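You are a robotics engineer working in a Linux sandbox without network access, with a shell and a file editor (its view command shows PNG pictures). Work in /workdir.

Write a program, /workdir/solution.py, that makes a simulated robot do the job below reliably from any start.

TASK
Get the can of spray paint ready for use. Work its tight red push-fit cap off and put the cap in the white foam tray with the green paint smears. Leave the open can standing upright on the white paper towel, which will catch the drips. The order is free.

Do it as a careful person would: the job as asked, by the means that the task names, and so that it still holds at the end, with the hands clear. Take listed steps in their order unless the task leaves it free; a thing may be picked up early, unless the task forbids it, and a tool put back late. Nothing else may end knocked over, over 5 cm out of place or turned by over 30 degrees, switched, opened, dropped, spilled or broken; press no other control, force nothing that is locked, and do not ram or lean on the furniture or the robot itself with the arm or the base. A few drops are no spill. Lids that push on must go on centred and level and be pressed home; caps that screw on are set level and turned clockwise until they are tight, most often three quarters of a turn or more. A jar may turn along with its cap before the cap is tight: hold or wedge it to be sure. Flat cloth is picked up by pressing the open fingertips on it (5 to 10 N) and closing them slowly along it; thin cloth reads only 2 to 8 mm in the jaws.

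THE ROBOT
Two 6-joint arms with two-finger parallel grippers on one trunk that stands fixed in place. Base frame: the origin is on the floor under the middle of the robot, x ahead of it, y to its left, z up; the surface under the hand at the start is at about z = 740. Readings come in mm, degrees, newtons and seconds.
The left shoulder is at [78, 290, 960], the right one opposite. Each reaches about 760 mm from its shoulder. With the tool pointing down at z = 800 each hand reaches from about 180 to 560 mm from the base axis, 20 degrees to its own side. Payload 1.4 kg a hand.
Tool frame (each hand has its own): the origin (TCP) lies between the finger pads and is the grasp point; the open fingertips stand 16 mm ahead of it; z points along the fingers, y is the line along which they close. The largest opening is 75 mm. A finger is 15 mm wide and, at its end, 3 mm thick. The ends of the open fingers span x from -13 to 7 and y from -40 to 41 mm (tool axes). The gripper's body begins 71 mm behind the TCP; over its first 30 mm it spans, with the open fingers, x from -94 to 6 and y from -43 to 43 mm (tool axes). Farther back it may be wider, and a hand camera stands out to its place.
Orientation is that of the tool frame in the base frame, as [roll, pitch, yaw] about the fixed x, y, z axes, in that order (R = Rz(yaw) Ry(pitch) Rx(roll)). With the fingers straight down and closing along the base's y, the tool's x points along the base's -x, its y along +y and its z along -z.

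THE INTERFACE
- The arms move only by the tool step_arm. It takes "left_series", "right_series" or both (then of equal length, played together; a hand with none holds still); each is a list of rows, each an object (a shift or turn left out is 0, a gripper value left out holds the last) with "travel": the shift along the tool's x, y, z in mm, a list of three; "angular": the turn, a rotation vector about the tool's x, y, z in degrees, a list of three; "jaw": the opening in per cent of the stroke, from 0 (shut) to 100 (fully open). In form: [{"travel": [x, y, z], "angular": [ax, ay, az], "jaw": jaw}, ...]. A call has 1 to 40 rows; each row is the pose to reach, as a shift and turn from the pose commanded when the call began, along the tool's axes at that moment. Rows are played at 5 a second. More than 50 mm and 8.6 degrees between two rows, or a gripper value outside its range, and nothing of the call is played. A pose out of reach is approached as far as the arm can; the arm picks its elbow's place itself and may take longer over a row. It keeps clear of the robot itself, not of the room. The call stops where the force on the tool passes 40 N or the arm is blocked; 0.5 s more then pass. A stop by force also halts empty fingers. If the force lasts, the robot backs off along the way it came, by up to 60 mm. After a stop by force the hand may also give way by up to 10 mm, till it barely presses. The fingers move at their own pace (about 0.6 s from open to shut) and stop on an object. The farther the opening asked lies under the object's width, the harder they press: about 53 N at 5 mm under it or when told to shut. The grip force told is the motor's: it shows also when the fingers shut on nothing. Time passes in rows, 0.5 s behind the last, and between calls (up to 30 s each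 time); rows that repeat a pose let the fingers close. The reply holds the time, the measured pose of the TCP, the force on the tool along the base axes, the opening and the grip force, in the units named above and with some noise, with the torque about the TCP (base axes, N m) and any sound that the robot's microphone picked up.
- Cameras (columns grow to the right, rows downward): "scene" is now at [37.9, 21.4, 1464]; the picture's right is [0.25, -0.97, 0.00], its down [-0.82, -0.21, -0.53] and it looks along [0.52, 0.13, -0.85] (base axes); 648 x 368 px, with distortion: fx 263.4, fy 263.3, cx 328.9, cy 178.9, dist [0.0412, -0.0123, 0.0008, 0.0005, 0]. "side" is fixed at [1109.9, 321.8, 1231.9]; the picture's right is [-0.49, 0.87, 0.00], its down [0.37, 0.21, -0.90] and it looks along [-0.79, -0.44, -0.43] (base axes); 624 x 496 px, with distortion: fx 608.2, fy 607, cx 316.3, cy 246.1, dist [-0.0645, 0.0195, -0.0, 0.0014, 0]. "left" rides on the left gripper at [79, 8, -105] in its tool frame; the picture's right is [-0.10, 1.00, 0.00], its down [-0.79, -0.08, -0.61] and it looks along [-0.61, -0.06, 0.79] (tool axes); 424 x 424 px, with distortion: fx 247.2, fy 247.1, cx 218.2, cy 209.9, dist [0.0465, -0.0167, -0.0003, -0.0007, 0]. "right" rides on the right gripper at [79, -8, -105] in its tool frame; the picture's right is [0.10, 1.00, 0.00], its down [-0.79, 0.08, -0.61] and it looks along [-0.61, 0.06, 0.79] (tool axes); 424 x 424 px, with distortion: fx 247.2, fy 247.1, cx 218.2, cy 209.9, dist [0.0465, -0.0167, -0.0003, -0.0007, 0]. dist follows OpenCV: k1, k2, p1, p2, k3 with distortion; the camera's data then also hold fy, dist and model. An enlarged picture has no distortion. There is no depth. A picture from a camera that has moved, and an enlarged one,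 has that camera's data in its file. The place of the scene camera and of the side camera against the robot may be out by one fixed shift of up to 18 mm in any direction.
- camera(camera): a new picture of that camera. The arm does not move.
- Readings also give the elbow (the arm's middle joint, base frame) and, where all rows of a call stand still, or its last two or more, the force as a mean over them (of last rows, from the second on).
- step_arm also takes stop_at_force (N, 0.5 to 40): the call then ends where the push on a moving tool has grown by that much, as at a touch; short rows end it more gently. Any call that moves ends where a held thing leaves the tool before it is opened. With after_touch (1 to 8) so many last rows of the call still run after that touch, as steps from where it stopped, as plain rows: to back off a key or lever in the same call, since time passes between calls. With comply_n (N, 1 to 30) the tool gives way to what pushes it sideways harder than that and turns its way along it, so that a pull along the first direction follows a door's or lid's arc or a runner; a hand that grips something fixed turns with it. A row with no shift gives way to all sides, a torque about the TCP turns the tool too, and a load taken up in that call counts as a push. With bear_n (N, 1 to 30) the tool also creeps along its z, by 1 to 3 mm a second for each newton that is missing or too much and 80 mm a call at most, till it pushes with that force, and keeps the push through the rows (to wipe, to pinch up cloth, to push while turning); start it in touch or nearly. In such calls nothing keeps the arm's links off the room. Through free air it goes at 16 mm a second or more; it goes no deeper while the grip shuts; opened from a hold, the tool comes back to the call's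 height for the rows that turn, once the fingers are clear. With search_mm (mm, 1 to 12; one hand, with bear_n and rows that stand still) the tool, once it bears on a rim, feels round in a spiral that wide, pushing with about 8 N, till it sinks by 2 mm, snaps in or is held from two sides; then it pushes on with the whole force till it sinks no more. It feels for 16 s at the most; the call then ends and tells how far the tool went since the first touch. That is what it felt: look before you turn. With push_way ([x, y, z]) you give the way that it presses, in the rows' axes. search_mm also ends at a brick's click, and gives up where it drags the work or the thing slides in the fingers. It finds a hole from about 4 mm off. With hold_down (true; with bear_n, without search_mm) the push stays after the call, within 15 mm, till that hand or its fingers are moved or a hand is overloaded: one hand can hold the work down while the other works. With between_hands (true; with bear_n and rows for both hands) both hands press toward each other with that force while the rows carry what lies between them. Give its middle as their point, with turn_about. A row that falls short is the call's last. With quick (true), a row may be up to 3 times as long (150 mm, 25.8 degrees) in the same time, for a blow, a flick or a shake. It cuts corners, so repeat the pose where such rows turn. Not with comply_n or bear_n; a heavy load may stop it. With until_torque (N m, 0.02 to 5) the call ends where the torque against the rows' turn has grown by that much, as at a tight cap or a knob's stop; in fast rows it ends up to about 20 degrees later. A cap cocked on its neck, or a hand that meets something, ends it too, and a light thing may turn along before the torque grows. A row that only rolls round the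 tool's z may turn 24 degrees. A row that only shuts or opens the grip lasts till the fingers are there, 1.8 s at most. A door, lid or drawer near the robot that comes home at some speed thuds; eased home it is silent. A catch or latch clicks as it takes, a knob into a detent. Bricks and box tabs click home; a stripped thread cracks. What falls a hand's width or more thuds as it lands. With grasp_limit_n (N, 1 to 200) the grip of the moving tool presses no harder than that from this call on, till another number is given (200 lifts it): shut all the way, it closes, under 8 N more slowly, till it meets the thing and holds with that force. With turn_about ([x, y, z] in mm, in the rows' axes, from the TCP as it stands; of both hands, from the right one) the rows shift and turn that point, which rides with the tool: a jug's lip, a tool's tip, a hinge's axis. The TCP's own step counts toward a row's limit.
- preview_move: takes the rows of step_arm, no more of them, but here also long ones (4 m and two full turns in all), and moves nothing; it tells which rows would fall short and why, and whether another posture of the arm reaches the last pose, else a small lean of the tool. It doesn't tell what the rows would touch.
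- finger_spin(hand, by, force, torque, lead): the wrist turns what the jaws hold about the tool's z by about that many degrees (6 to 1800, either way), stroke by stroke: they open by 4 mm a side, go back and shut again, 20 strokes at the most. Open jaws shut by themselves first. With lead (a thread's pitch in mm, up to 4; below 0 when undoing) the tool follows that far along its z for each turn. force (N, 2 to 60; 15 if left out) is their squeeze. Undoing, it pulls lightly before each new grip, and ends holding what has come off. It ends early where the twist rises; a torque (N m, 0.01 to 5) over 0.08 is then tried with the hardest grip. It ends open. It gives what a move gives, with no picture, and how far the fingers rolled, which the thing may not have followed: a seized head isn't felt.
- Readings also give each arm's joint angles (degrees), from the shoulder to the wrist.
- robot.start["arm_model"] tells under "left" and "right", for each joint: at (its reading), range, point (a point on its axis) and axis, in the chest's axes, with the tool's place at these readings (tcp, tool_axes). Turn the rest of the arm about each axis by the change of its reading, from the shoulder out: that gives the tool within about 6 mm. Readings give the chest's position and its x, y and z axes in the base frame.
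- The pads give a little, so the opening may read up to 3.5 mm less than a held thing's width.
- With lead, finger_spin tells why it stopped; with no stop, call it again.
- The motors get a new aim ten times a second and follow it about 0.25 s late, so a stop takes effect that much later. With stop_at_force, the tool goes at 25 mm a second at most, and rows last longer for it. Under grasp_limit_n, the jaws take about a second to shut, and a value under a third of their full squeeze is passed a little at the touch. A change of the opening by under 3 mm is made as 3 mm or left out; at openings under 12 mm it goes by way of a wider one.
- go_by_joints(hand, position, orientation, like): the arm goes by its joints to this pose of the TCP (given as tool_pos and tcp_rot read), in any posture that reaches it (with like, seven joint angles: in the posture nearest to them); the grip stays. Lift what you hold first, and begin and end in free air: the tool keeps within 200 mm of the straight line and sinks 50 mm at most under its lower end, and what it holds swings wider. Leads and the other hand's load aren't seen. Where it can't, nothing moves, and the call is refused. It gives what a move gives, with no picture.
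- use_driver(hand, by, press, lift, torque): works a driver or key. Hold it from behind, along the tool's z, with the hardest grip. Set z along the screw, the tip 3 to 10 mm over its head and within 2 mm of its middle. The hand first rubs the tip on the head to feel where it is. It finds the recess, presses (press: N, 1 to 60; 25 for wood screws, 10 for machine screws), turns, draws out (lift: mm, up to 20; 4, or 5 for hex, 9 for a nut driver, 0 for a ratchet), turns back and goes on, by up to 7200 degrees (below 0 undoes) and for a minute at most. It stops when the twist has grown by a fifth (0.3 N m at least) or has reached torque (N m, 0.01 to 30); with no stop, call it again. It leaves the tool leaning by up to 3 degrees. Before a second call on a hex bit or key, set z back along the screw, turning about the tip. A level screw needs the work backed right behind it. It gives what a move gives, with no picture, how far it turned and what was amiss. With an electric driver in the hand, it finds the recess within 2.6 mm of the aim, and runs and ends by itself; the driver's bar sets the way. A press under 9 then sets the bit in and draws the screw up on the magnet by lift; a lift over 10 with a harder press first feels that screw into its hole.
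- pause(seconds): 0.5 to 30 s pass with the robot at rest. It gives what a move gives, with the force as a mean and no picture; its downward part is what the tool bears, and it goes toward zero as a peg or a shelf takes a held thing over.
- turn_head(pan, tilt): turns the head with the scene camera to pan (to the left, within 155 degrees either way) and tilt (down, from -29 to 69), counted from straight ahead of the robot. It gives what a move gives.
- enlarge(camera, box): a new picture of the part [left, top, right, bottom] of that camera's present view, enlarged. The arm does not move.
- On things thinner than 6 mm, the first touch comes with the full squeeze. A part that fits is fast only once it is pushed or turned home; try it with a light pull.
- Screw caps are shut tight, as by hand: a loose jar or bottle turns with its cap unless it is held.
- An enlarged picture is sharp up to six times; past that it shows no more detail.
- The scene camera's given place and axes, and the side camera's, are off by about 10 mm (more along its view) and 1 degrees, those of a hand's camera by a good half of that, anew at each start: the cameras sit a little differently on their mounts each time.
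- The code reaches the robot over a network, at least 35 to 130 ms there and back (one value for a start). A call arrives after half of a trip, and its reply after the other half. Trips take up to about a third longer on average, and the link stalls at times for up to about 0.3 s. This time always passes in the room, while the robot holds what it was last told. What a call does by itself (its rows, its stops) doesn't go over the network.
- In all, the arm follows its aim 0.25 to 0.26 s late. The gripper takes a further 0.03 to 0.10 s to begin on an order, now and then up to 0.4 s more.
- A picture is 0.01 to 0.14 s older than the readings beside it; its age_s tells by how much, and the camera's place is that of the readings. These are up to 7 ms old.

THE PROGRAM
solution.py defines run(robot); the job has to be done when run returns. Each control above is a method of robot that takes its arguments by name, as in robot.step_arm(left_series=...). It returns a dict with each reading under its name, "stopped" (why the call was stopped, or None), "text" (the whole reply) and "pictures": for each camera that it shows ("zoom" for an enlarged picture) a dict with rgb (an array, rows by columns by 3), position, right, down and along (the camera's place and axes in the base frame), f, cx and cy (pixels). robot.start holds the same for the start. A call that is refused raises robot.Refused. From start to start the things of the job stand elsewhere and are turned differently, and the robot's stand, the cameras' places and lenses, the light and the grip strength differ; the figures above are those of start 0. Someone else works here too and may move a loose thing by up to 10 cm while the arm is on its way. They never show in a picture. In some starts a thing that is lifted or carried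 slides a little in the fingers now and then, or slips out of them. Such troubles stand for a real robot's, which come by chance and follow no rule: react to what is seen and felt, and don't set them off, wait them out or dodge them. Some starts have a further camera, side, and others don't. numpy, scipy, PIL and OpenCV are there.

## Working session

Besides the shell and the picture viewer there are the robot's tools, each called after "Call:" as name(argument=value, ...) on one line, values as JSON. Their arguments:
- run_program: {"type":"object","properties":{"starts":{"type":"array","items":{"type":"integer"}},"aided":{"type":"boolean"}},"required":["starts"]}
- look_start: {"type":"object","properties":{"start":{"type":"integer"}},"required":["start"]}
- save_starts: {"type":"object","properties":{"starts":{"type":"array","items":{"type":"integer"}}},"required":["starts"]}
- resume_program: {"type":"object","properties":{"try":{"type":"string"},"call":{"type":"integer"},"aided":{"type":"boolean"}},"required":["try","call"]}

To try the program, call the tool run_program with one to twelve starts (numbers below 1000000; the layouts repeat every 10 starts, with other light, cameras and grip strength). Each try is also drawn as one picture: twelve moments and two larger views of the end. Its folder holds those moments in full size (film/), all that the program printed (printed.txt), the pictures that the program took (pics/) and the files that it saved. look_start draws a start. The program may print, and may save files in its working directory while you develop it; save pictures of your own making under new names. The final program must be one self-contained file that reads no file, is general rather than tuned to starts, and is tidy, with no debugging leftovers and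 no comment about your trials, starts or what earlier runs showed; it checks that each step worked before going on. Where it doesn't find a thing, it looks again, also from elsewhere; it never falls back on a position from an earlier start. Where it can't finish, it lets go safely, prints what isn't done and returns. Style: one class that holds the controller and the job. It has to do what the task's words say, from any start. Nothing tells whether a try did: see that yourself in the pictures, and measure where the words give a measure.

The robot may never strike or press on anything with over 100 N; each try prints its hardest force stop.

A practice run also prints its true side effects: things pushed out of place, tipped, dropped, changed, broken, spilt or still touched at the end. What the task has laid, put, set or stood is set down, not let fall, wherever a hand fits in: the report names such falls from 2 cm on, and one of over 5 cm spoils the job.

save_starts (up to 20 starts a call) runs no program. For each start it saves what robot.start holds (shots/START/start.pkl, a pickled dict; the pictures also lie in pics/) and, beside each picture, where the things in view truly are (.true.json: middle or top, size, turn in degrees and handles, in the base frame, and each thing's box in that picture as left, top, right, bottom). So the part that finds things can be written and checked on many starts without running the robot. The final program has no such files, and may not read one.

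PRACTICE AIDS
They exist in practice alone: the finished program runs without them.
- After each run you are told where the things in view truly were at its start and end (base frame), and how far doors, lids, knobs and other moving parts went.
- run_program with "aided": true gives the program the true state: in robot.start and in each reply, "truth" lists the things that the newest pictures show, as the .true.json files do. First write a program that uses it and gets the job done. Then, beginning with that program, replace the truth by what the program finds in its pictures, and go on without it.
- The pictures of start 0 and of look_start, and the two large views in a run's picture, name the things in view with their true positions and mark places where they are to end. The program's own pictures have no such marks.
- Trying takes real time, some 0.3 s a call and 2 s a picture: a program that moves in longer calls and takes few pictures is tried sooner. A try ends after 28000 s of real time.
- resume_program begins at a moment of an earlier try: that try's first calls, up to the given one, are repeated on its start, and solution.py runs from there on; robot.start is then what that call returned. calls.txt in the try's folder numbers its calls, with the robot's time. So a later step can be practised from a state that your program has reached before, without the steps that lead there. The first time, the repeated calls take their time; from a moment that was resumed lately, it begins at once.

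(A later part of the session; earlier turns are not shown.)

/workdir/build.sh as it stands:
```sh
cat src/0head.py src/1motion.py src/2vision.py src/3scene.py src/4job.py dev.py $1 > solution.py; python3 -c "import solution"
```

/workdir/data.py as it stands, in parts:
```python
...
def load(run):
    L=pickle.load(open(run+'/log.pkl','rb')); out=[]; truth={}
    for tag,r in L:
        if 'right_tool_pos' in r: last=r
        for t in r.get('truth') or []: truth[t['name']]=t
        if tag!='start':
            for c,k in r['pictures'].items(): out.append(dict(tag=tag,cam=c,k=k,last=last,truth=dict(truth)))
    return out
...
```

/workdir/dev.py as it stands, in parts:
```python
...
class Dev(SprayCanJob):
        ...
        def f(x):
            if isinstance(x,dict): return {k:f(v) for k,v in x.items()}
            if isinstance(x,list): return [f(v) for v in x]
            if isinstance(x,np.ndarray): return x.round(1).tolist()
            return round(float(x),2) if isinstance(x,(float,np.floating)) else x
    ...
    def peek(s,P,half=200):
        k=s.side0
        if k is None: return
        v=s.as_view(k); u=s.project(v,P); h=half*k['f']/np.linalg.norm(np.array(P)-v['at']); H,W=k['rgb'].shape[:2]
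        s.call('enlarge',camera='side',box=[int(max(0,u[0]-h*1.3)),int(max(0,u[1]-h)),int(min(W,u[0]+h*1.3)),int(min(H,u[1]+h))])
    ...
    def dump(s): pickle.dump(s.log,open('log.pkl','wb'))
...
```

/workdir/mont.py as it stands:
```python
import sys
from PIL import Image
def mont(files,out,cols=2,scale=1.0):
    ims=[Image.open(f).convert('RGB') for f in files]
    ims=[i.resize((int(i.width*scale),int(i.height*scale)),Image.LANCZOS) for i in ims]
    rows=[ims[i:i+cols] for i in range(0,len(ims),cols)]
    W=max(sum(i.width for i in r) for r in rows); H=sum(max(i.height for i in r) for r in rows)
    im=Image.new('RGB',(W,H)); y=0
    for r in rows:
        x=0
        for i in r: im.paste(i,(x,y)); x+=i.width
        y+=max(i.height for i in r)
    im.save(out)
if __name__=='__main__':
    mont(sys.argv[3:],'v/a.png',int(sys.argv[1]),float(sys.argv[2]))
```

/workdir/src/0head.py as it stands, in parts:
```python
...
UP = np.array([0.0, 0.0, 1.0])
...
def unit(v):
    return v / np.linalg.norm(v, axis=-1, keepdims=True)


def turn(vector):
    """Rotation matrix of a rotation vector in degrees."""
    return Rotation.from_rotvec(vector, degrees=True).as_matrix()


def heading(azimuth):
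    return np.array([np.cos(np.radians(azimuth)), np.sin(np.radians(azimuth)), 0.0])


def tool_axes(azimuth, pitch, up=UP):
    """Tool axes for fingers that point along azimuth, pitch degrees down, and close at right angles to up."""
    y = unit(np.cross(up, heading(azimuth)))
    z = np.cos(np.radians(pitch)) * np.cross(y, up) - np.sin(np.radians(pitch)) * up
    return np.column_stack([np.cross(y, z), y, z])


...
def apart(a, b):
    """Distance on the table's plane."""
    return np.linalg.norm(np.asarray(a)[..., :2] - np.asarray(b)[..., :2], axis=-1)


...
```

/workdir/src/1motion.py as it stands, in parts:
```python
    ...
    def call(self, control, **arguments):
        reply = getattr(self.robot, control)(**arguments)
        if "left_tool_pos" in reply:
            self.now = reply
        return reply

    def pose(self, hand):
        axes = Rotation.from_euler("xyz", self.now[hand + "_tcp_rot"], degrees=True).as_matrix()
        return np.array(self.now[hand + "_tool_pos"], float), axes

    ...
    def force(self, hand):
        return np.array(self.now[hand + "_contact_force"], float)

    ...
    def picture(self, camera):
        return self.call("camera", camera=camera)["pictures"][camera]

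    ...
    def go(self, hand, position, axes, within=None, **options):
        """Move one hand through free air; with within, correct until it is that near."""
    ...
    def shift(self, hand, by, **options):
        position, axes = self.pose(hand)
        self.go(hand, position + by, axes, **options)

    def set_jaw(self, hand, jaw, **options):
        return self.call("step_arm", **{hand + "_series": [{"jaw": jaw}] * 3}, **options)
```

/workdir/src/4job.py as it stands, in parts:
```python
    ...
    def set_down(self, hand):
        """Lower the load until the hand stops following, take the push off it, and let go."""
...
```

Call:
resume_program(try="runs/005_start1", call=86, aided=true)

```text
start 1: the program ran to its end; ended at 127 s after 10 calls; force stops 0; side effects: spray can/cap is still touched; picture: runs/007_start1/film.png
truly, at the start (base frame, mm): spray can middle [553.0, 120.0, 830.0], turned 101.0 degrees; white foam tray middle [305.0, -135.0, 751.0], turned 135.0 degrees; stained paper towel middle [659.0, -88.0, 742.0], its own corners [[685.0, 14.0, 741.0], [554.0, -101.0, 741.0], [633.0, -191.0, 741.0], [764.0, -75.0, 741.0]], 100% lying open; black spare pickup middle [423.0, -330.0, 749.0], turned -159.0 degrees; mint spare pickup middle [440.0, -242.0, 749.0], turned -141.0 degrees; cream spare pickup middle [514.0, -239.0, 749.0], turned -118.0 degrees; coil tester middle [560.0, -376.0, 758.0], turned -135.0 degrees; tester power button middle [552.0, -421.0, 776.0], slid to -0.0 (shut 0.0, open 2.0); temperature dial middle [450.0, -492.0, 777.0], turned to 135.0 degrees (shut 0.0, open 270.0); soldering iron lead middle [302.0, -465.0, 748.0]; 9 V cell middle [608.0, -424.0, 773.0], turned -135.0 degrees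; soldering station middle [484.0, -554.0, 789.0], turned -135.0 degrees; rinsing glass middle [693.0, -438.0, 786.0], turned -135.0 degrees; tablet middle [798.0, -220.0, 780.0], turned -154.0 degrees; potentiometer in its wooden jig middle [198.0, -651.0, 755.0], turned -149.0 degrees; near third tuning key middle [799.0, -349.0, 747.0], turned to -0.0 degrees (shut 0.0, open 360.0)
truly, at the end (base frame, mm): spray can middle [666.0, -86.0, 830.0], turned 26.0 degrees; white foam tray middle [305.0, -135.0, 751.0], turned 135.0 degrees; stained paper towel middle [658.0, -88.0, 741.0], its own corners [[684.0, 15.0, 741.0], [553.0, -100.0, 744.0], [632.0, -191.0, 741.0], [764.0, -76.0, 741.0]], 100% lying open; lid middle [516.0, 125.0, 977.0], turned 99.0 degrees; large ribbed tube cap middle [753.0, 0.0, 759.0], turned 35.0 degrees; leaf green paint tube middle [808.0, -77.0, 751.0], turned 35.0 degrees; light copper paint tube middle [797.0, -3.0, 771.0], turned 35.0 degrees; small fluted tube cap middle [760.0, 48.0, 763.0], turned 35.0 degrees; turquoise paint tube middle [771.0, 28.0, 747.0], turned -131.0 degrees; small fluted tube cap middle [832.0, -32.0, 754.0], turned 36.0 degrees; tablet middle [798.0, -220.0, 780.0], turned -154.0 degrees; mars black paint tube middle [796.0, 54.0, 757.0], turned -140.0 degrees; pine green paint tube middle [866.0, -78.0, 748.0], turned 36.0 degrees; folded tablet cover middle [797.0, -221.0, 764.0], turned -154.0 degrees; big black-capped titanium white paint tube middle [865.0, -18.0, 765.0], turned -141.0 degrees; small smooth tube cap middle [804.0, 89.0, 755.0], turned 44.0 degrees
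truly, parts that move: tester power button slides from 0 (shut) to 2 (open) mm: -0 at the start, -0 to -0 on the way, -0 at the end; temperature dial turns from 0 (shut) to 270 (open) degrees: 135 at the start, 135 to 135 on the way, 135 at the end; near third tuning key turns from 0 (shut) to 360 (open) degrees: -0 at the start, -0 to -0 on the way, -0 at the end
```

```bash
cd /workdir; R=$(ls -d runs/* | tail -1); sed -e "s/'//g" -e 's/( tray[^)]*), //' $R/dev.txt | cut -c1-150 | sed -e 's/, (lid.*//'; cat $R/calls.txt | tail -10 | tr '\n' ';'; Z=($(ls $R/pics/*zoom.png)); python3 mont.py 3 0.8 ${Z[@]:0:6}
```

```text
1  camera side [(y can, [664, -83, 831], 3), (towel, [658, -88, 741], None)
2  enlarge side [(y can, [664, -83, 831], 3), (towel, [658, -88, 741], None)
3  t 126.3 | R [666.2 -84.2 876.9] [46. 89. 66.] F[ 3.  0. -5.] g74.5/0 
4  enlarge side [(y can, [666, -86, 830], 0), (towel, [658, -88, 741], None)
5  enlarge side [(y can, [666, -86, 830], 0), (towel, [658, -88, 741], None)
6  enlarge side [(y can, [666, -86, 830], 0), (towel, [658, -88, 741], None)
7  enlarge side [(y can, [666, -86, 830], 0), (towel, [658, -88, 741], None)
8  enlarge side [(y can, [666, -86, 830], 0), (towel, [658, -88, 741], None)
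9  enlarge side [(y can, [666, -86, 830], 0), (towel, [658, -88, 741], None)
10  enlarge side [(y can, [666, -86, 830], 0), (towel, [658, -88, 741], None)
87 125.0 s camera;88 125.1 s enlarge;89 126.3 s step_arm;90 126.4 s enlarge;91 126.5 s enlarge;92 126.5 s enlarge;93 126.6 s enlarge;94 126.7 s enlarge;95 126.8 s enlarge;96 126.9 s enlarge;
```

View /workdir/v/a.png

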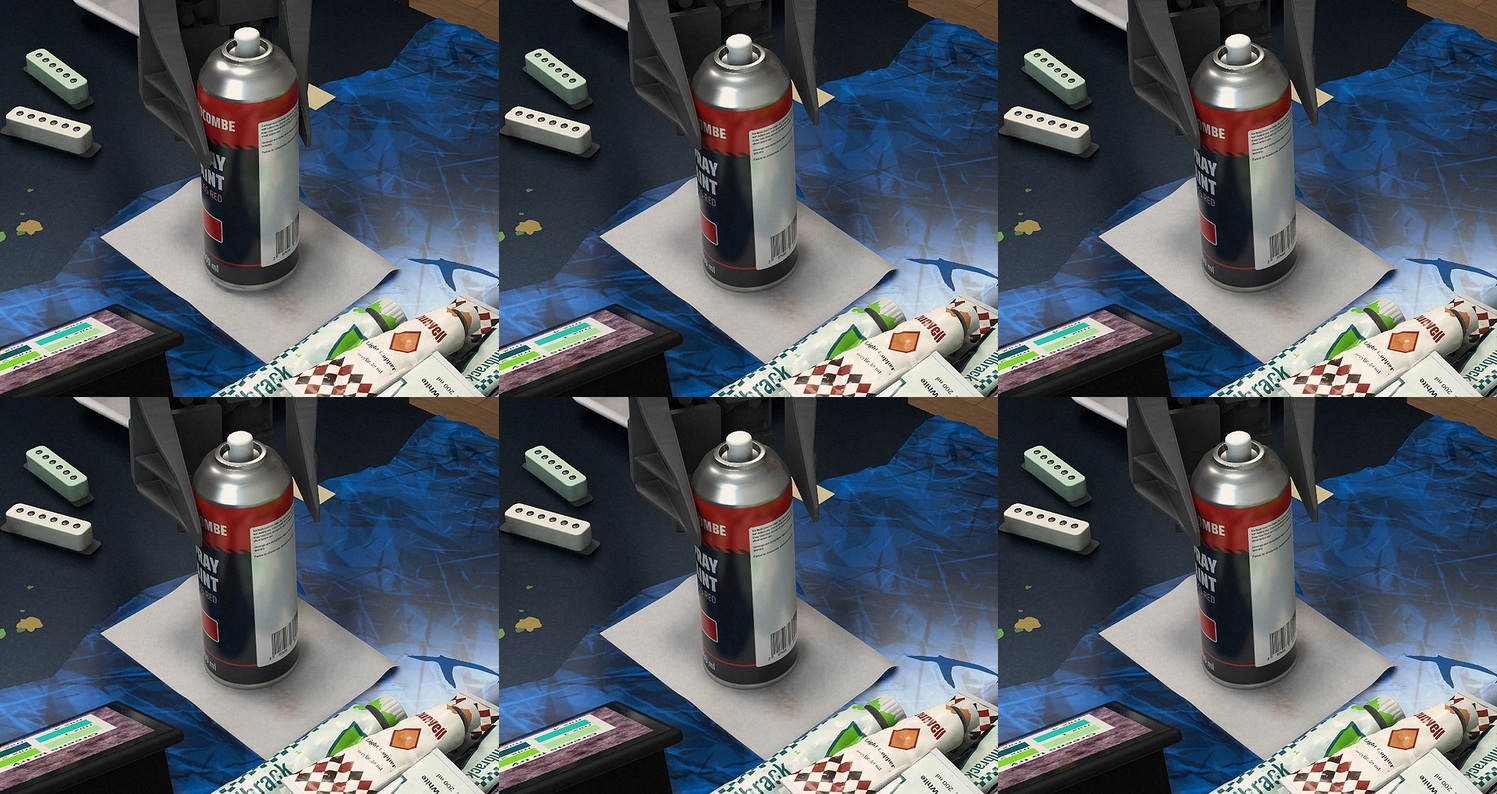

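```bash
cd /workdir; cat > e6.py <<'E'
PEEK=False
def state(J):
    J.call('camera',camera='side'); c=J.truth['spray can']; t=J.truth['stained paper towel']
    return c['centre'],c['tilt'],c['yaw'],t['centre']
def run(robot):
    J=Dev(robot); rng=np.random.default_rng(1); p0,R0=J.pose('right'); out=open('res.txt','w')
    J.load['right']='can'
    for i in range(30):
        J.set_down('right'); s=state(J)
        if i%10==0: J.call('pause',seconds=20); s=(*s,state(J))
        print(i,*s,file=out,flush=True)
        if s[1]>20: print('toppled in cycle',i); break
        J.shift('right',-UP*22,speed=40)
        J.set_jaw('right',0); J.load['right']='can'
        J.go('right',p0+[*rng.uniform(-10,10,2),0],R0,speed=60,within=6)
E
sh build.sh e6.py
```

```text
(no output)
```

Call:
resume_program(try="runs/005_start1", call=78, aided=true)

```text
start 1: the program ran to its end; ended at 147 s after 12 calls; force stops 0; side effects: spray can tipped; spray can/cap is still touched; spray can was dropped, not set down; spray can was let fall 7 cm into its place; picture: runs/008_start1/film.png
truly, at the start (base frame, mm): spray can middle [553.0, 120.0, 830.0], turned 101.0 degrees; white foam tray middle [305.0, -135.0, 751.0], turned 135.0 degrees; stained paper towel middle [659.0, -88.0, 742.0], its own corners [[685.0, 14.0, 741.0], [554.0, -101.0, 741.0], [633.0, -191.0, 741.0], [764.0, -75.0, 741.0]], 100% lying open; black spare pickup middle [423.0, -330.0, 749.0], turned -159.0 degrees; mint spare pickup middle [440.0, -242.0, 749.0], turned -141.0 degrees; cream spare pickup middle [514.0, -239.0, 749.0], turned -118.0 degrees; coil tester middle [560.0, -376.0, 758.0], turned -135.0 degrees; tester power button middle [552.0, -421.0, 776.0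], slid to -0.0 (shut 0.0, open 2.0); temperature dial middle [450.0, -492.0, 777.0], turned to 135.0 degrees (shut 0.0, open 270.0); soldering iron lead middle [302.0, -465.0, 748.0]; 9 V cell middle [608.0, -424.0, 773.0], turned -135.0 degrees; soldering station middle [484.0, -554.0, 789.0], turned -135.0 degrees; rinsing glass middle [693.0, -438.0, 786.0], turned -135.0 degrees; tablet middle [798.0, -220.0, 780.0], turned -154.0 degrees; potentiometer in its wooden jig middle [198.0, -651.0, 755.0], turned -149.0 degrees; near third tuning key middle [799.0, -349.0, 747.0], turned to -0.0 degrees (shut 0.0, open 360.0)
truly, at the end (base frame, mm): spray can middle [687.0, -125.0, 773.0], turned -78.0 degrees; white foam tray middle [305.0, -135.0, 751.0], turned 135.0 degrees; stained paper towel middle [652.0, -89.0, 743.0], its own corners [[680.0, 12.0, 744.0], [550.0, -98.0, 743.0], [628.0, -191.0, 741.0], [753.0, -76.0, 741.0]], 99% lying open; lid middle [517.0, 125.0, 977.0], turned 99.0 degrees; large ribbed tube cap middle [761.0, 3.0, 759.0], turned 33.0 degrees; leaf green paint tube middle [813.0, -76.0, 750.0], turned 33.0 degrees; light copper paint tube middle [800.0, 15.0, 768.0], turned 41.0 degrees; turquoise paint tube middle [773.0, 30.0, 747.0], turned -131.0 degrees; small fluted tube cap middle [759.0, 62.0, 760.0], turned 41.0 degrees; small fluted tube cap middle [831.0, -35.0, 754.0], turned 42.0 degrees; tablet middle [798.0, -221.0, 780.0], turned -154.0 degrees; mars black paint tube middle [797.0, 56.0, 755.0], turned -141.0 degrees; folded tablet cover middle [797.0, -221.0, 764.0], turned -154.0 degrees; pine green paint tube middle [869.0, -76.0, 748.0], turned 42.0 degrees; small smooth tube cap middle [805.0, 89.0, 755.0],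 turned 44.0 degrees; big black-capped titanium white paint tube middle [875.0, -10.0, 761.0], turned -150.0 degrees
truly, parts that move: tester power button slides from 0 (shut) to 2 (open) mm: -0 at the start, -0 to -0 on the way, -0 at the end; temperature dial turns from 0 (shut) to 270 (open) degrees: 135 at the start, 135 to 135 on the way, 135 at the end; near third tuning key turns from 0 (shut) to 360 (open) degrees: -0 at the start, -0 to -0 on the way, -0 at the end
toppled in cycle 0
```

```bash
cd /workdir; R=$(ls -d runs/* | tail -1); cat $R/res.txt | sed 's/\.0//g'; tail -12 $R/dev.txt | cut -c1-150
```

```text
0 [687, -125, 773] 90 -78 [652, -89, 743] ([687, -125, 773], 90, -78, [652, -89, 743])
2 set_down t 117.6 | R [654.5 -88.9 873.1] [ 168.   85. -172.] F[-4. -2. -1.] g64.6/50 
3 set_down t 118.8 | R [655.1 -88.4 864.8] [ 169.   85. -171.] F[-5. -2. -2.] g64.6/50 
4 set_down t 120.0 | R [656.3 -88.2 858.8] [ 168.   85. -172.] F[-5. -3. -1.] g64.6/51 
5 set_down t 121.2 | R [659.5 -87.1 858.1] [ 165.   86. -175.] F[-7. -2.  1.] g64.6/50 
6 set_down t 122.3 | R [663.1 -85.9 858.4] [156.  88. 176.] F[-6. -2.  2.] g64.6/50 
7 set_down t 123.5 | R [664.8 -84.9 858.6] [138.  88. 158.] F[-4. -2.  1.] g64.6/50 
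   # down 23.8 True
8 set_down t 124.9 | R [663.7 -86.  860. ] [155.  88. 175.] F[ 8.  4. -8.] g64.6/50 
9 set_down/set_jaw/set_jaw t 126.5 | R [666.4 -84.1 878. ] [46. 89. 66.] F[ 2.  1. -3.] g74.5/0 
10  camera side [('y can', [687, -125, 773], 90), (' tray', [305, -135, 751], 0), ('towel', [652, -89, 743], None), ('lid', [516, 125, 977], 1)]
11  t 147.2 
12  camera side [('y can', [687, -125, 773], 90), (' tray', [305, -135, 751], 0), ('towel', [652, -89, 743], None), ('lid', [517, 125, 977], 1)]
```

```bash
cd /workdir; cat > e5.py <<'E'
def run(robot):
    J=Dev(robot); P=J.pose('right')[0]-[0,0,60]
    r=J.call('step_arm',right_series=[{'jaw':100}])
    J.side0=J.picture('side')
    for i in range(5): J.peek(P,130)
    J.dump()
E
sh build.sh e5.py
```

```text
(no output)
```

Call:
resume_program(try="runs/005_start1", call=86, aided=true)

```text
start 1: the program ran to its end; ended at 127 s after 7 calls; force stops 0; side effects: spray can tipped; spray can/cap is still touched; spray can was dropped, not set down; spray can was let fall 7 cm into its place; picture: runs/009_start1/film.png
truly, at the start (base frame, mm): spray can middle [553.0, 120.0, 830.0], turned 101.0 degrees; white foam tray middle [305.0, -135.0, 751.0], turned 135.0 degrees; stained paper towel middle [659.0, -88.0, 742.0], its own corners [[685.0, 14.0, 741.0], [554.0, -101.0, 741.0], [633.0, -191.0, 741.0], [764.0, -75.0, 741.0]], 100% lying open; black spare pickup middle [423.0, -330.0, 749.0], turned -159.0 degrees; mint spare pickup middle [440.0, -242.0, 749.0], turned -141.0 degrees; cream spare pickup middle [514.0, -239.0, 749.0], turned -118.0 degrees; coil tester middle [560.0, -376.0, 758.0], turned -135.0 degrees; tester power button middle [552.0, -421.0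, 776.0], slid to -0.0 (shut 0.0, open 2.0); temperature dial middle [450.0, -492.0, 777.0], turned to 135.0 degrees (shut 0.0, open 270.0); soldering iron lead middle [302.0, -465.0, 748.0]; 9 V cell middle [608.0, -424.0, 773.0], turned -135.0 degrees; soldering station middle [484.0, -554.0, 789.0], turned -135.0 degrees; rinsing glass middle [693.0, -438.0, 786.0], turned -135.0 degrees; tablet middle [798.0, -220.0, 780.0], turned -154.0 degrees; potentiometer in its wooden jig middle [198.0, -651.0, 755.0], turned -149.0 degrees; near third tuning key middle [799.0, -349.0, 747.0], turned to -0.0 degrees (shut 0.0, open 360.0)
truly, at the end (base frame, mm): spray can middle [687.0, -125.0, 773.0], turned -78.0 degrees; white foam tray middle [305.0, -135.0, 751.0], turned 135.0 degrees; stained paper towel middle [652.0, -89.0, 743.0], its own corners [[680.0, 12.0, 744.0], [550.0, -98.0, 743.0], [628.0, -191.0, 741.0], [753.0, -76.0, 741.0]], 98% lying open; lid middle [516.0, 125.0, 977.0], turned 99.0 degrees; large ribbed tube cap middle [761.0, 3.0, 759.0], turned 33.0 degrees; leaf green paint tube middle [813.0, -76.0, 750.0], turned 33.0 degrees; light copper paint tube middle [800.0, 15.0, 768.0], turned 41.0 degrees; turquoise paint tube middle [773.0, 30.0, 747.0], turned -131.0 degrees; small fluted tube cap middle [759.0, 62.0, 760.0], turned 41.0 degrees; small fluted tube cap middle [831.0, -35.0, 754.0], turned 42.0 degrees; tablet middle [798.0, -221.0, 780.0], turned -154.0 degrees; mars black paint tube middle [797.0, 56.0, 755.0], turned -141.0 degrees; folded tablet cover middle [797.0, -221.0, 764.0], turned -154.0 degrees; pine green paint tube middle [869.0, -76.0, 748.0], turned 42.0 degrees; small smooth tube cap middle [805.0, 89.0,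 755.0], turned 44.0 degrees; big black-capped titanium white paint tube middle [875.0, -10.0, 761.0], turned -150.0 degrees
truly, parts that move: tester power button slides from 0 (shut) to 2 (open) mm: -0 at the start, -0 to -0 on the way, -0 at the end; temperature dial turns from 0 (shut) to 270 (open) degrees: 135 at the start, 135 to 135 on the way, 135 at the end; near third tuning key turns from 0 (shut) to 360 (open) degrees: -0 at the start, -0 to -0 on the way, -0 at the end
```

```bash
cd /workdir; R=$(ls -d runs/* | tail -1); sed -e "s/'//g" -e 's/( tray[^)]*), //' $R/dev.txt | cut -c1-150 | sed -e 's/, (lid.*//'; cat $R/calls.txt | tail -8 | tr '\n' ';'; Z=($(ls $R/pics/*zoom.png)); python3 mont.py 5 0.55 ${Z[@]:0:6}
```

```text
1  t 126.1 | R [666.4 -84.2 878.2] [46. 89. 66.] F[ 1. -1. -4.] g74.5/0 
2  camera side [(y can, [687, -125, 773], 90), (towel, [652, -89, 743], None)
3  enlarge side [(y can, [687, -125, 773], 90), (towel, [652, -89, 743], None)
4  enlarge side [(y can, [687, -125, 773], 90), (towel, [652, -89, 743], None)
5  enlarge side [(y can, [687, -125, 773], 90), (towel, [652, -89, 743], None)
6  enlarge side [(y can, [687, -125, 773], 90), (towel, [652, -89, 743], None)
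7  enlarge side [(y can, [687, -125, 773], 90), (towel, [652, -89, 743], None)
86 124.9 s step_arm;87 126.1 s step_arm;88 126.2 s camera;89 126.3 s enlarge;90 126.4 s enlarge;91 126.4 s enlarge;92 126.5 s enlarge;93 126.6 s enlarge;
```

View /workdir/v/a.png

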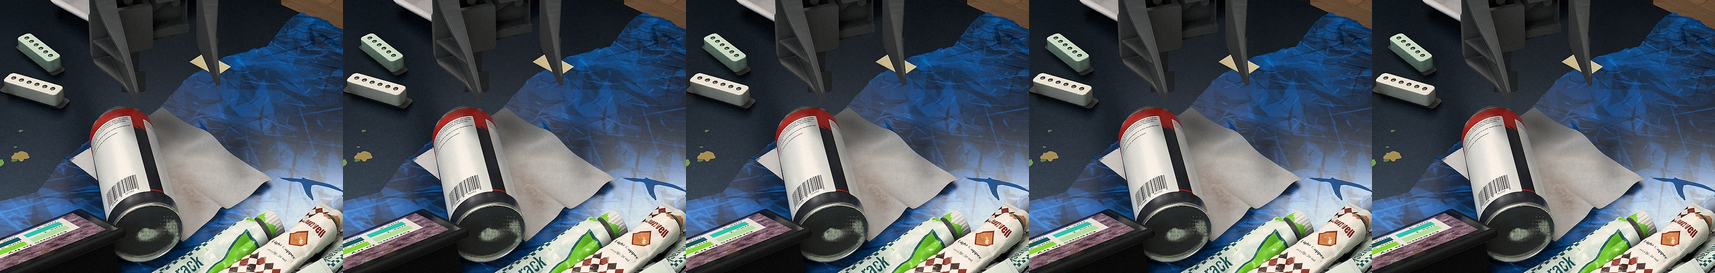

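```bash
cd /workdir; sed -i "s/    J.load\['right'\]='can'$/    J.load['right']='can'; J.call('pause',seconds=0.7)/" e6.py; sed -i "s/range(30)/range(40)/" e6.py; grep -n pause e6.py; sh build.sh e6.py
```

```text
7:    J.load['right']='can'; J.call('pause',seconds=0.7)
10:        if i%10==0: J.call('pause',seconds=20); s=(*s,state(J))
```

Call:
resume_program(try="runs/005_start1", call=78, aided=true)

```text
start 1: the program crashed; ended at 153 s after 16 calls; force stops 0; side effects: spray can/cap is still touched; picture: runs/010_start1/film.png
truly, at the start (base frame, mm): spray can middle [553.0, 120.0, 830.0], turned 101.0 degrees; white foam tray middle [305.0, -135.0, 751.0], turned 135.0 degrees; stained paper towel middle [659.0, -88.0, 742.0], its own corners [[685.0, 14.0, 741.0], [554.0, -101.0, 741.0], [633.0, -191.0, 741.0], [764.0, -75.0, 741.0]], 100% lying open; black spare pickup middle [423.0, -330.0, 749.0], turned -159.0 degrees; mint spare pickup middle [440.0, -242.0, 749.0], turned -141.0 degrees; cream spare pickup middle [514.0, -239.0, 749.0], turned -118.0 degrees; coil tester middle [560.0, -376.0, 758.0], turned -135.0 degrees; tester power button middle [552.0, -421.0, 776.0], slid to -0.0 (shut 0.0, open 2.0); temperature dial middle [450.0, -492.0, 777.0], turned to 135.0 degrees (shut 0.0, open 270.0); soldering iron lead middle [302.0, -465.0, 748.0]; 9 V cell middle [608.0, -424.0, 773.0], turned -135.0 degrees; soldering station middle [484.0, -554.0, 789.0], turned -135.0 degrees; rinsing glass middle [693.0, -438.0, 786.0], turned -135.0 degrees; tablet middle [798.0, -220.0, 780.0], turned -154.0 degrees; potentiometer in its wooden jig middle [198.0, -651.0, 755.0], turned -149.0 degrees; near third tuning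 key middle [799.0, -349.0, 747.0], turned to -0.0 degrees (shut 0.0, open 360.0)
truly, at the end (base frame, mm): spray can middle [722.0, -63.0, 830.0], turned -15.0 degrees; white foam tray middle [305.0, -135.0, 751.0], turned 135.0 degrees; stained paper towel middle [669.0, -75.0, 742.0], its own corners [[714.0, 22.0, 741.0], [563.0, -67.0, 743.0], [624.0, -171.0, 741.0], [774.0, -83.0, 741.0]], 100% lying open; lid middle [517.0, 125.0, 977.0], turned 99.0 degrees; large ribbed tube cap middle [753.0, 0.0, 759.0], turned 35.0 degrees; leaf green paint tube middle [808.0, -77.0, 751.0], turned 35.0 degrees; light copper paint tube middle [797.0, -3.0, 771.0], turned 35.0 degrees; small fluted tube cap middle [760.0, 48.0, 763.0], turned 35.0 degrees; turquoise paint tube middle [771.0, 28.0, 747.0], turned -131.0 degrees; small fluted tube cap middle [832.0, -32.0, 754.0], turned 36.0 degrees; tablet middle [798.0, -220.0, 780.0], turned -154.0 degrees; mars black paint tube middle [796.0, 54.0, 756.0], turned -140.0 degrees; folded tablet cover middle [797.0, -221.0, 764.0], turned -154.0 degrees; pine green paint tube middle [866.0, -78.0, 748.0], turned 36.0 degrees; big black-capped titanium white paint tube middle [865.0, -18.0, 765.0], turned -142.0 degrees; small smooth tube cap middle [804.0, 89.0, 755.0], turned 44.0 degrees
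truly, parts that move: tester power button slides from 0 (shut) to 2 (open) mm: -0 at the start, -0 to -0 on the way, -0 at the end; temperature dial turns from 0 (shut) to 270 (open) degrees: 135 at the start, 135 to 135 on the way, 135 at the end; near third tuning key turns from 0 (shut) to 360 (open) degrees: -0 at the start, -0 to -0 on the way, -0 at the end
Traceback (most recent call last):
  File "solution.py", line 736, in run
    J.go('right',p0+[*rng.uniform(-10,10,2),0],R0,speed=60,within=6)
    ~~~~^^^^^^^^^^^^^^^^^^^^^^^^^^^^^^^^^^^^^^^^^^^^^^^^^^^^^^^^^^^^
  File "solution.py", line 141, in go
    self.check_load(hand)
    ~~~~~~~~~~~~~~~^^^^^^
  File "solution.py", line 151, in check_load
    raise Setback(f"the {thing} has left the {hand} hand")
<run_path>.Setback: the can has left the right hand
```

```bash
cd /workdir; R=$(ls -d runs/* | tail -1); cat $R/res.txt | sed 's/\.0//g'; tail -12 $R/dev.txt | cut -c1-150
```

```text
0 [696, -66, 830] 0 -26 [661, -73, 742] ([696, -66, 830], 0, -26, [661, -73, 742])
6 set_down t 122.4 | R [659.6 -87.1 858.1] [ 165.   86. -175.] F[-5. -3.  2.] g64.6/50 
7 set_down t 123.6 | R [662.8 -86.2 858.1] [156.  88. 176.] F[-9. -3.  4.] g64.6/50 
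8 set_down t 124.8 | R [665.4 -85.1 858.4] [138.  88. 158.] F[-4. -1.  1.] g64.6/50 
   # down 23.6 True
9 set_down t 126.2 | R [663.1 -84.2 860. ] [155.  88. 175.] F[ 7.  2. -9.] g64.6/50 
10 set_down/set_jaw/set_jaw t 127.8 | R [666.9 -83.7 884.8] [40. 88. 60.] F[ 1.  1. -2.] g74.5/0 
11  camera side [('y can', [696, -66, 830], 0), (' tray', [305, -135, 751], 0), ('towel', [661, -73, 742], None), ('lid', [516, 125, 977], 1)]
12  t 148.4 
13  camera side [('y can', [696, -66, 830], 0), (' tray', [305, -135, 751], 0), ('towel', [661, -73, 742], None), ('lid', [517, 125, 977], 1)]
14  t 149.9 | R [669.7 -82.6 885.1] [13. 86. 34.] F[-3. -1.  3.] g74.5/0 
15 set_jaw/set_jaw t 151.9 | R [669.7 -83.2 883.3] [14. 86. 34.] F[-2.  0.  2.] g0.0/34 
16  t 153.3 | R [658.1 -81.2 877.8] [ 171.   85. -169.] F[ 4.  1. -3.] g0.0/34 
```

```bash
cd /workdir; cat > e6.py <<'E'
PEEK=False
def state(J):
    J.call('camera',camera='side'); c=J.truth['spray can']; t=J.truth['stained paper towel']
    return np.array(c['centre']),c['tilt'],c['yaw'],np.array(t['centre'])
def down(J,limit):
    z=J.pose('right')[0][2]; lag=0; fol=False
    for _ in range(14):
        J.shift('right',-8*UP,speed=30); s=z-J.pose('right')[0][2]; z-=s
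        lag=0 if s>4 else lag+8-s; fol=fol or s>4
        if lag>(limit if fol else 38): break
    return lag
def run(robot):
    J=Dev(robot); rng=np.random.default_rng(1); p0,R0=J.pose('right'); out=open('res.txt','w')
    J.call('pause',seconds=0.9); d=p0-state(J)[0]
    for i,v in enumerate(PLAN):
        J.load['right']='can'
        lag=down(J,{'B':17,'C':9,'D':17,'A':17}[v])
        if v=='A': J.shift('right',20*UP,speed=40)
        if v=='D': J.set_jaw('right',0,grasp_limit_n=6)
        a=state(J); za=J.pose('right')[0]; f=J.force('right')
        J.set_jaw('right',100); J.load['right']=None
        b=state(J)
        print(i,v,round(lag),f.round(),'tilt',a[1],b[1],'moved',b[0]-a[0],'spun',(b[2]-a[2]+180)%360-180,'towel',b[3]-a[3],'hand',(J.pose('right')[0]-za).round(),file=out,flush=True)
        if b[1]>20: print('toppled in cycle',i); break
        if apart(b[0]+d,J.pose('right')[0])>9: J.shift('right',-70*heading(20),speed=80); J.go('right',b[0]+d-70*heading(20),R0,speed=80,within=4)
        J.go('right',b[0]+d,R0,speed=60,within=4)
        J.set_jaw('right',0,grasp_limit_n=200); J.load['right']='can'
        J.shift('right',45*UP,speed=60)
        J.go('right',np.r_[b[3][:2]+d[:2]+rng.uniform(-10,10,2),p0[2]-5],R0,speed=60,within=6)
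PLAN='CCCCCCCCBBBBBBBBDDDDDDDDAAAAAAAA'
E
sh build.sh e6.py
```

```text
(no output)
```

Call:
resume_program(try="runs/005_start1", call=78, aided=true)

```text
start 1: the program ran to its end; ended at 671 s after 500 calls; force stops 0; side effects: paper towel was pushed out of place; spray can is still touched; spray can/cap is still touched; spray can does not stay where it was left; picture: runs/011_start1/film.png
truly, at the start (base frame, mm): spray can middle [553.0, 120.0, 830.0], turned 101.0 degrees; white foam tray middle [305.0, -135.0, 751.0], turned 135.0 degrees; stained paper towel middle [659.0, -88.0, 742.0], its own corners [[685.0, 14.0, 741.0], [554.0, -101.0, 741.0], [633.0, -191.0, 741.0], [764.0, -75.0, 741.0]], 100% lying open; black spare pickup middle [423.0, -330.0, 749.0], turned -159.0 degrees; mint spare pickup middle [440.0, -242.0, 749.0], turned -141.0 degrees; cream spare pickup middle [514.0, -239.0, 749.0], turned -118.0 degrees; coil tester middle [560.0, -376.0, 758.0], turned -135.0 degrees; tester power button middle [552.0, -421.0, 776.0], slid to -0.0 (shut 0.0, open 2.0); temperature dial middle [450.0, -492.0, 777.0], turned to 135.0 degrees (shut 0.0, open 270.0); soldering iron lead middle [302.0, -465.0, 748.0]; 9 V cell middle [608.0, -424.0, 773.0], turned -135.0 degrees; soldering station middle [484.0, -554.0, 789.0], turned -135.0 degrees; rinsing glass middle [693.0, -438.0, 786.0], turned -135.0 degrees; tablet middle [798.0, -220.0, 780.0], turned -154.0 degrees; potentiometer in its wooden jig middle [198.0, -651.0, 755.0], turned -149.0 degrees; near third tuning key middle [799.0, -349.0, 747.0], turned to -0.0 degrees (shut 0.0, open 360.0)
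truly, at the end (base frame, mm): spray can middle [553.0, -129.0, 850.0], turned 12.0 degrees; white foam tray middle [305.0, -135.0, 751.0], turned 135.0 degrees; stained paper towel middle [553.0, -126.0, 744.0], its own corners [[526.0, -29.0, 741.0], [474.0, -180.0, 747.0], [586.0, -220.0, 740.0], [630.0, -82.0, 741.0]], 85% lying open; lid middle [518.0, 126.0, 975.0], turned 99.0 degrees; cream spare pickup middle [507.0, -255.0, 749.0], turned -111.0 degrees; mint spare pickup middle [440.0, -242.0, 749.0], turned -141.0 degrees; large ribbed tube cap middle [753.0, 0.0, 759.0], turned 35.0 degrees; coil tester middle [560.0, -376.0, 758.0], turned -135.0 degrees; leaf green paint tube middle [808.0, -77.0, 751.0], turned 35.0 degrees; tablet middle [798.0, -220.0, 780.0], turned -154.0 degrees; black spare pickup middle [423.0, -330.0, 749.0], turned -159.0 degrees; light copper paint tube middle [797.0, -3.0, 771.0], turned 36.0 degrees; small fluted tube cap middle [759.0, 48.0, 762.0], turned 36.0 degrees; folded tablet cover middle [797.0, -221.0, 764.0], turned -154.0 degrees; turquoise paint tube middle [771.0, 28.0, 747.0], turned -131.0 degrees; small fluted tube cap middle [832.0, -32.0, 754.0], turned 36.0 degrees
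truly, parts that move: tester power button slides from 0 (shut) to 2 (open) mm: -0 at the start, -0 to -0 on the way, -0 at the end; temperature dial turns from 0 (shut) to 270 (open) degrees: 135 at the start, 135 to 135 on the way, 135 at the end; near third tuning key turns from 0 (shut) to 360 (open) degrees: -0 at the start, -0 to -0 on the way, -0 at the end
```

```bash
cd /workdir; R=$(ls -d runs/* | tail -1); cat $R/res.txt | sed 's/\.0//g'; tail -3 $R/dev.txt | cut -c1-150
```

```text
0 C 15 [-8. -3.  3.] tilt 3 0 moved [ 4. -1. -1.] spun 1 towel [0. 0. 0.] hand [ 6.  2. 18.]
1 C 16 [-4. -2. -0.] tilt 2 0 moved [ 4.  0. -1.] spun 0 towel [0. 0. 0.] hand [ 5.  1. 17.]
2 C 16 [-4. -3.  0.] tilt 3 0 moved [ 5. -1. -1.] spun 0 towel [0. 0. 0.] hand [ 5.  2. 17.]
3 C 13 [-5. -1.  0.] tilt 1 0 moved [ 0. -1. -1.] spun -1 towel [0. 0. 0.] hand [ 6.  2. 18.]
4 C 13 [-5. -2.  1.] tilt 2 0 moved [ 2.  1. -1.] spun 1 towel [0. 0. 0.] hand [ 7.  2. 22.]
5 C 13 [-9. -2.  3.] tilt 3 0 moved [ 5.  1. -1.] spun 0 towel [1. 0. 0.] hand [ 7.  2. 24.]
6 C 13 [-5. -2.  0.] tilt 2 0 moved [ 3.  0. -1.] spun 1 towel [0. 0. 0.] hand [ 6.  2. 22.]
7 C 11 [-4. -2.  0.] tilt 1 0 moved [ 0.  2. -1.] spun -2 towel [-3.  0.  0.] hand [ 6.  2. 18.]
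8 B 23 [-4. -1.  1.] tilt 4 0 moved [ 7.  2. -2.] spun 0 towel [ 0.  0. -1.] hand [ 4.  2. 16.]
9 B 25 [-4. -1.  3.] tilt 4 0 moved [ 8.  2. -2.] spun 0 towel [ 0. -1. -1.] hand [1. 1. 6.]
10 B 24 [-4. -0.  3.] tilt 5 0 moved [ 9.  3. -2.] spun 0 towel [1. 0. 0.] hand [ 4.  1. 11.]
11 B 24 [-4. -1.  2.] tilt 3 0 moved [ 7.  2. -2.] spun 0 towel [0. 0. 0.] hand [2. 1. 7.]
12 B 24 [-3. -2.  2.] tilt 3 0 moved [ 5.  1. -1.] spun 0 towel [ 1.  0. -1.] hand [ 2.  1. 10.]
13 B 25 [-4. -2.  2.] tilt 5 0 moved [ 8.  3. -2.] spun -1 towel [2. 0. 0.] hand [ 3.  1. 11.]
14 B 22 [-3. -2.  1.] tilt 5 0 moved [10.  2. -2.] spun -1 towel [2. 1. 0.] hand [ 4.  1. 12.]
15 B 24 [-2. -2.  1.] tilt 3 0 moved [ 6.  1. -2.] spun 1 towel [ 0.  1. -1.] hand [ 3.  0. 12.]
16 D 22 [-3. -0.  1.] tilt 3 0 moved [ 5.  1. -2.] spun 1 towel [0. 0. 0.] hand [ 4.  1. 11.]
17 D 24 [-4. -2.  1.] tilt 2 0 moved [ 3.  1. -1.] spun 1 towel [0. 0. 0.] hand [2. 1. 8.]
18 D 22 [-3. -1. -0.] tilt 2 0 moved [ 3.  1. -1.] spun -1 towel [0. 0. 0.] hand [2. 1. 8.]
19 D 22 [-3.  0.  1.] tilt 3 0 moved [ 4.  2. -1.] spun 3 towel [0. 0. 0.] hand [2. 1. 8.]
20 D 24 [-2. -1.  1.] tilt 3 0 moved [ 3.  1. -1.] spun 1 towel [0. 0. 0.] hand [3. 0. 8.]
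21 D 24 [-3. -2.  2.] tilt 3 0 moved [-1. -2. -2.] spun 0 towel [0. 1. 0.] hand [ 3.  1. 10.]
22 D 22 [-2. -0.  1.] tilt 3 0 moved [-12.  -6.  -1.] spun -6 towel [2. 1. 1.] hand [ 3.  1. 10.]
23 D 22 [-3. -2.  2.] tilt 1 0 moved [ 0.  1. -1.] spun 3 towel [-1. -1.  1.] hand [ 3.  1. 10.]
24 A 25 [  6.   2. -10.] tilt 3 0 moved [ 4.  0. -2.] spun 5 towel [-1.  0.  0.] hand [ 2.  0. 12.]
25 A 25 [ 3.  0. -7.] tilt 3 0 moved [-1.  1. -1.] spun 0 towel [-2.  1.  0.] hand [ 2.  1. 11.]
26 A 24 [ 2.  1. -7.] tilt 1 1 moved [ 1.  1. -1.] spun 8 towel [ 0.  0. -1.] hand [ 3.  1. 16.]
27 A 25 [ 3.  0. -7.] tilt 3 1 moved [ 3.  0. -1.] spun 0 towel [1. 0. 0.] hand [ 3.  1. 20.]
28 A 23 [ 3.  1. -8.] tilt 1 1 moved [ 1. -1. -1.] spun 0 towel [0. 0. 0.] hand [ 4.  1. 21.]
29 A 22 [ 2. -0. -6.] tilt 2 1 moved [ 1. -2. -1.] spun 0 towel [0. 1. 0.] hand [ 4.  1. 21.]
30 A 23 [ 3. -0. -8.] tilt 2 1 moved [-3. -3. -1.] spun -1 towel [0. 0. 0.] hand [ 3.  1. 12.]
31 A 24 [ 4.  1. -7.] tilt 4 1 moved [-4. -5. -2.] spun 0 towel [ 0.  0. -1.] hand [2. 0. 9.]
498 set_jaw/set_jaw t 668.1 | R [ 560.8 -156.7  862.2] [ 162.   86. -178.] F[-0.  1. -0.] g64.2/50 
499  t 669.7 | R [ 549.4 -160.   865.7] [ 170.   79. -171.] F[ 0.  2. -8.] g64.2/50 
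500  t 671.3 | R [ 556.  -125.4  883.9] [ 174.   84. -166.] F[-4. -2. -2.] g64.2/50 
```

```bash
cd /workdir; cat > e6.py <<'E'
PEEK=False
def state(J):
    J.call('camera',camera='side'); c=J.truth['spray can']; t=J.truth['stained paper towel']
    return np.array(c['centre']),c['tilt'],c['yaw'],np.array(t['centre'])
def down(J,R,limit):
    p=J.pose('right')[0]; z=p[2]; lag=0; fol=False
    for _ in range(14):
        J.go('right',np.r_[p[:2],z-10],R,speed=50); s=z-J.pose('right')[0][2]; z-=s
        lag=0 if s>5 else lag+10-s; fol=fol or s>5
        if lag>(limit if fol else 60): break
    J.go('right',np.r_[p[:2],z],R,speed=50)
    return lag
def run(robot):
    J=Dev(robot); rng=np.random.default_rng(1); p0,_=J.pose('right'); out=open('res.txt','w')
    up=turn((19-41)*UP)@unit(np.array([np.radians(.5),np.radians(-4.6),1])); R0=tool_axes(19,10,up)
    J.go('right',p0,R0,speed=60,within=4); p0=J.pose('right')[0]; s=state(J); d=p0-s[0]; print('held',s,file=out)
    for i,v in enumerate(PLAN):
        J.load['right']='can'
        lag=down(J,R0,v)
        a=state(J); za,Ra=J.pose('right'); f=J.force('right')
        J.set_jaw('right',100); J.load['right']=None
        b=state(J)
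        print(i,v,round(lag),f.round(),'err',Rotation.from_matrix(R0.T@Ra).as_rotvec(degrees=True),'tilt',a[1],b[1],'moved',b[0]-a[0],'spun',(b[2]-a[2]+180)%360-180,'towel',b[3]-a[3],'hand',(J.pose('right')[0]-za).round(),file=out,flush=True)
        if b[1]>20: print('toppled in cycle',i); break
        if apart(b[0]+d,J.pose('right')[0])>12: J.shift('right',-70*heading(20),speed=80); J.go('right',b[0]+d-70*heading(20),R0,speed=80,within=4)
        J.go('right',b[0]+d,R0,speed=60,within=4)
        J.set_jaw('right',0); J.load['right']='can'
        q=J.pose('right')[0]; J.go('right',q+45*UP,R0,speed=100);J.go('right',q+28*UP,R0,speed=60,within=6)
        J.go('right',np.r_[b[3][:2]+d[:2]+rng.uniform(-10,10,2),q[2]+25],R0,speed=60)
PLAN=[35]*8+[45]*8
E
sh build.sh e6.py
```

```text
(no output)
```

Call:
resume_program(try="runs/005_start1", call=78, aided=true)

```text
start 1: the program ran to its end; ended at 449 s after 309 calls; force stops 0; side effects: paper towel was pushed out of place; spray can is still touched; spray can/cap is still touched; picture: runs/012_start1/film.png
truly, at the start (base frame, mm): spray can middle [553.0, 120.0, 830.0], turned 101.0 degrees; white foam tray middle [305.0, -135.0, 751.0], turned 135.0 degrees; stained paper towel middle [659.0, -88.0, 742.0], its own corners [[685.0, 14.0, 741.0], [554.0, -101.0, 741.0], [633.0, -191.0, 741.0], [764.0, -75.0, 741.0]], 100% lying open; black spare pickup middle [423.0, -330.0, 749.0], turned -159.0 degrees; mint spare pickup middle [440.0, -242.0, 749.0], turned -141.0 degrees; cream spare pickup middle [514.0, -239.0, 749.0], turned -118.0 degrees; coil tester middle [560.0, -376.0, 758.0], turned -135.0 degrees; tester power button middle [552.0, -421.0, 776.0], slid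 to -0.0 (shut 0.0, open 2.0); temperature dial middle [450.0, -492.0, 777.0], turned to 135.0 degrees (shut 0.0, open 270.0); soldering iron lead middle [302.0, -465.0, 748.0]; 9 V cell middle [608.0, -424.0, 773.0], turned -135.0 degrees; soldering station middle [484.0, -554.0, 789.0], turned -135.0 degrees; rinsing glass middle [693.0, -438.0, 786.0], turned -135.0 degrees; tablet middle [798.0, -220.0, 780.0], turned -154.0 degrees; potentiometer in its wooden jig middle [198.0, -651.0, 755.0], turned -149.0 degrees; near third tuning key middle [799.0, -349.0, 747.0], turned to -0.0 degrees (shut 0.0, open 360.0)
truly, at the end (base frame, mm): spray can middle [594.0, -130.0, 860.0], turned 81.0 degrees; white foam tray middle [305.0, -135.0, 751.0], turned 135.0 degrees; stained paper towel middle [590.0, -125.0, 743.0], its own corners [[607.0, -44.0, 750.0], [494.0, -140.0, 747.0], [580.0, -224.0, 748.0], [675.0, -111.0, 746.0]], 81% lying open; lid middle [517.0, 126.0, 975.0], turned 99.0 degrees; cream spare pickup middle [514.0, -239.0, 749.0], turned -118.0 degrees; large ribbed tube cap middle [753.0, 0.0, 759.0], turned 35.0 degrees; mint spare pickup middle [440.0, -242.0, 749.0], turned -141.0 degrees; tablet middle [798.0, -220.0, 780.0], turned -154.0 degrees; leaf green paint tube middle [808.0, -77.0, 751.0], turned 35.0 degrees; light copper paint tube middle [797.0, -3.0, 771.0], turned 36.0 degrees; folded tablet cover middle [797.0, -221.0, 764.0], turned -154.0 degrees; small fluted tube cap middle [759.0, 48.0, 762.0], turned 36.0 degrees; turquoise paint tube middle [771.0, 28.0, 747.0], turned -131.0 degrees; coil tester middle [560.0, -376.0, 758.0], turned -135.0 degrees; small fluted tube cap middle [832.0, -32.0, 754.0], turned 36.0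 degrees; mars black paint tube middle [796.0, 54.0, 756.0], turned -139.0 degrees
truly, parts that move: tester power button slides from 0 (shut) to 2 (open) mm: -0 at the start, -0 to -0 on the way, -0 at the end; temperature dial turns from 0 (shut) to 270 (open) degrees: 135 at the start, 135 to 135 on the way, 135 at the end; near third tuning key turns from 0 (shut) to 360 (open) degrees: -0 at the start, -0 to -0 on the way, -0 at the end
```

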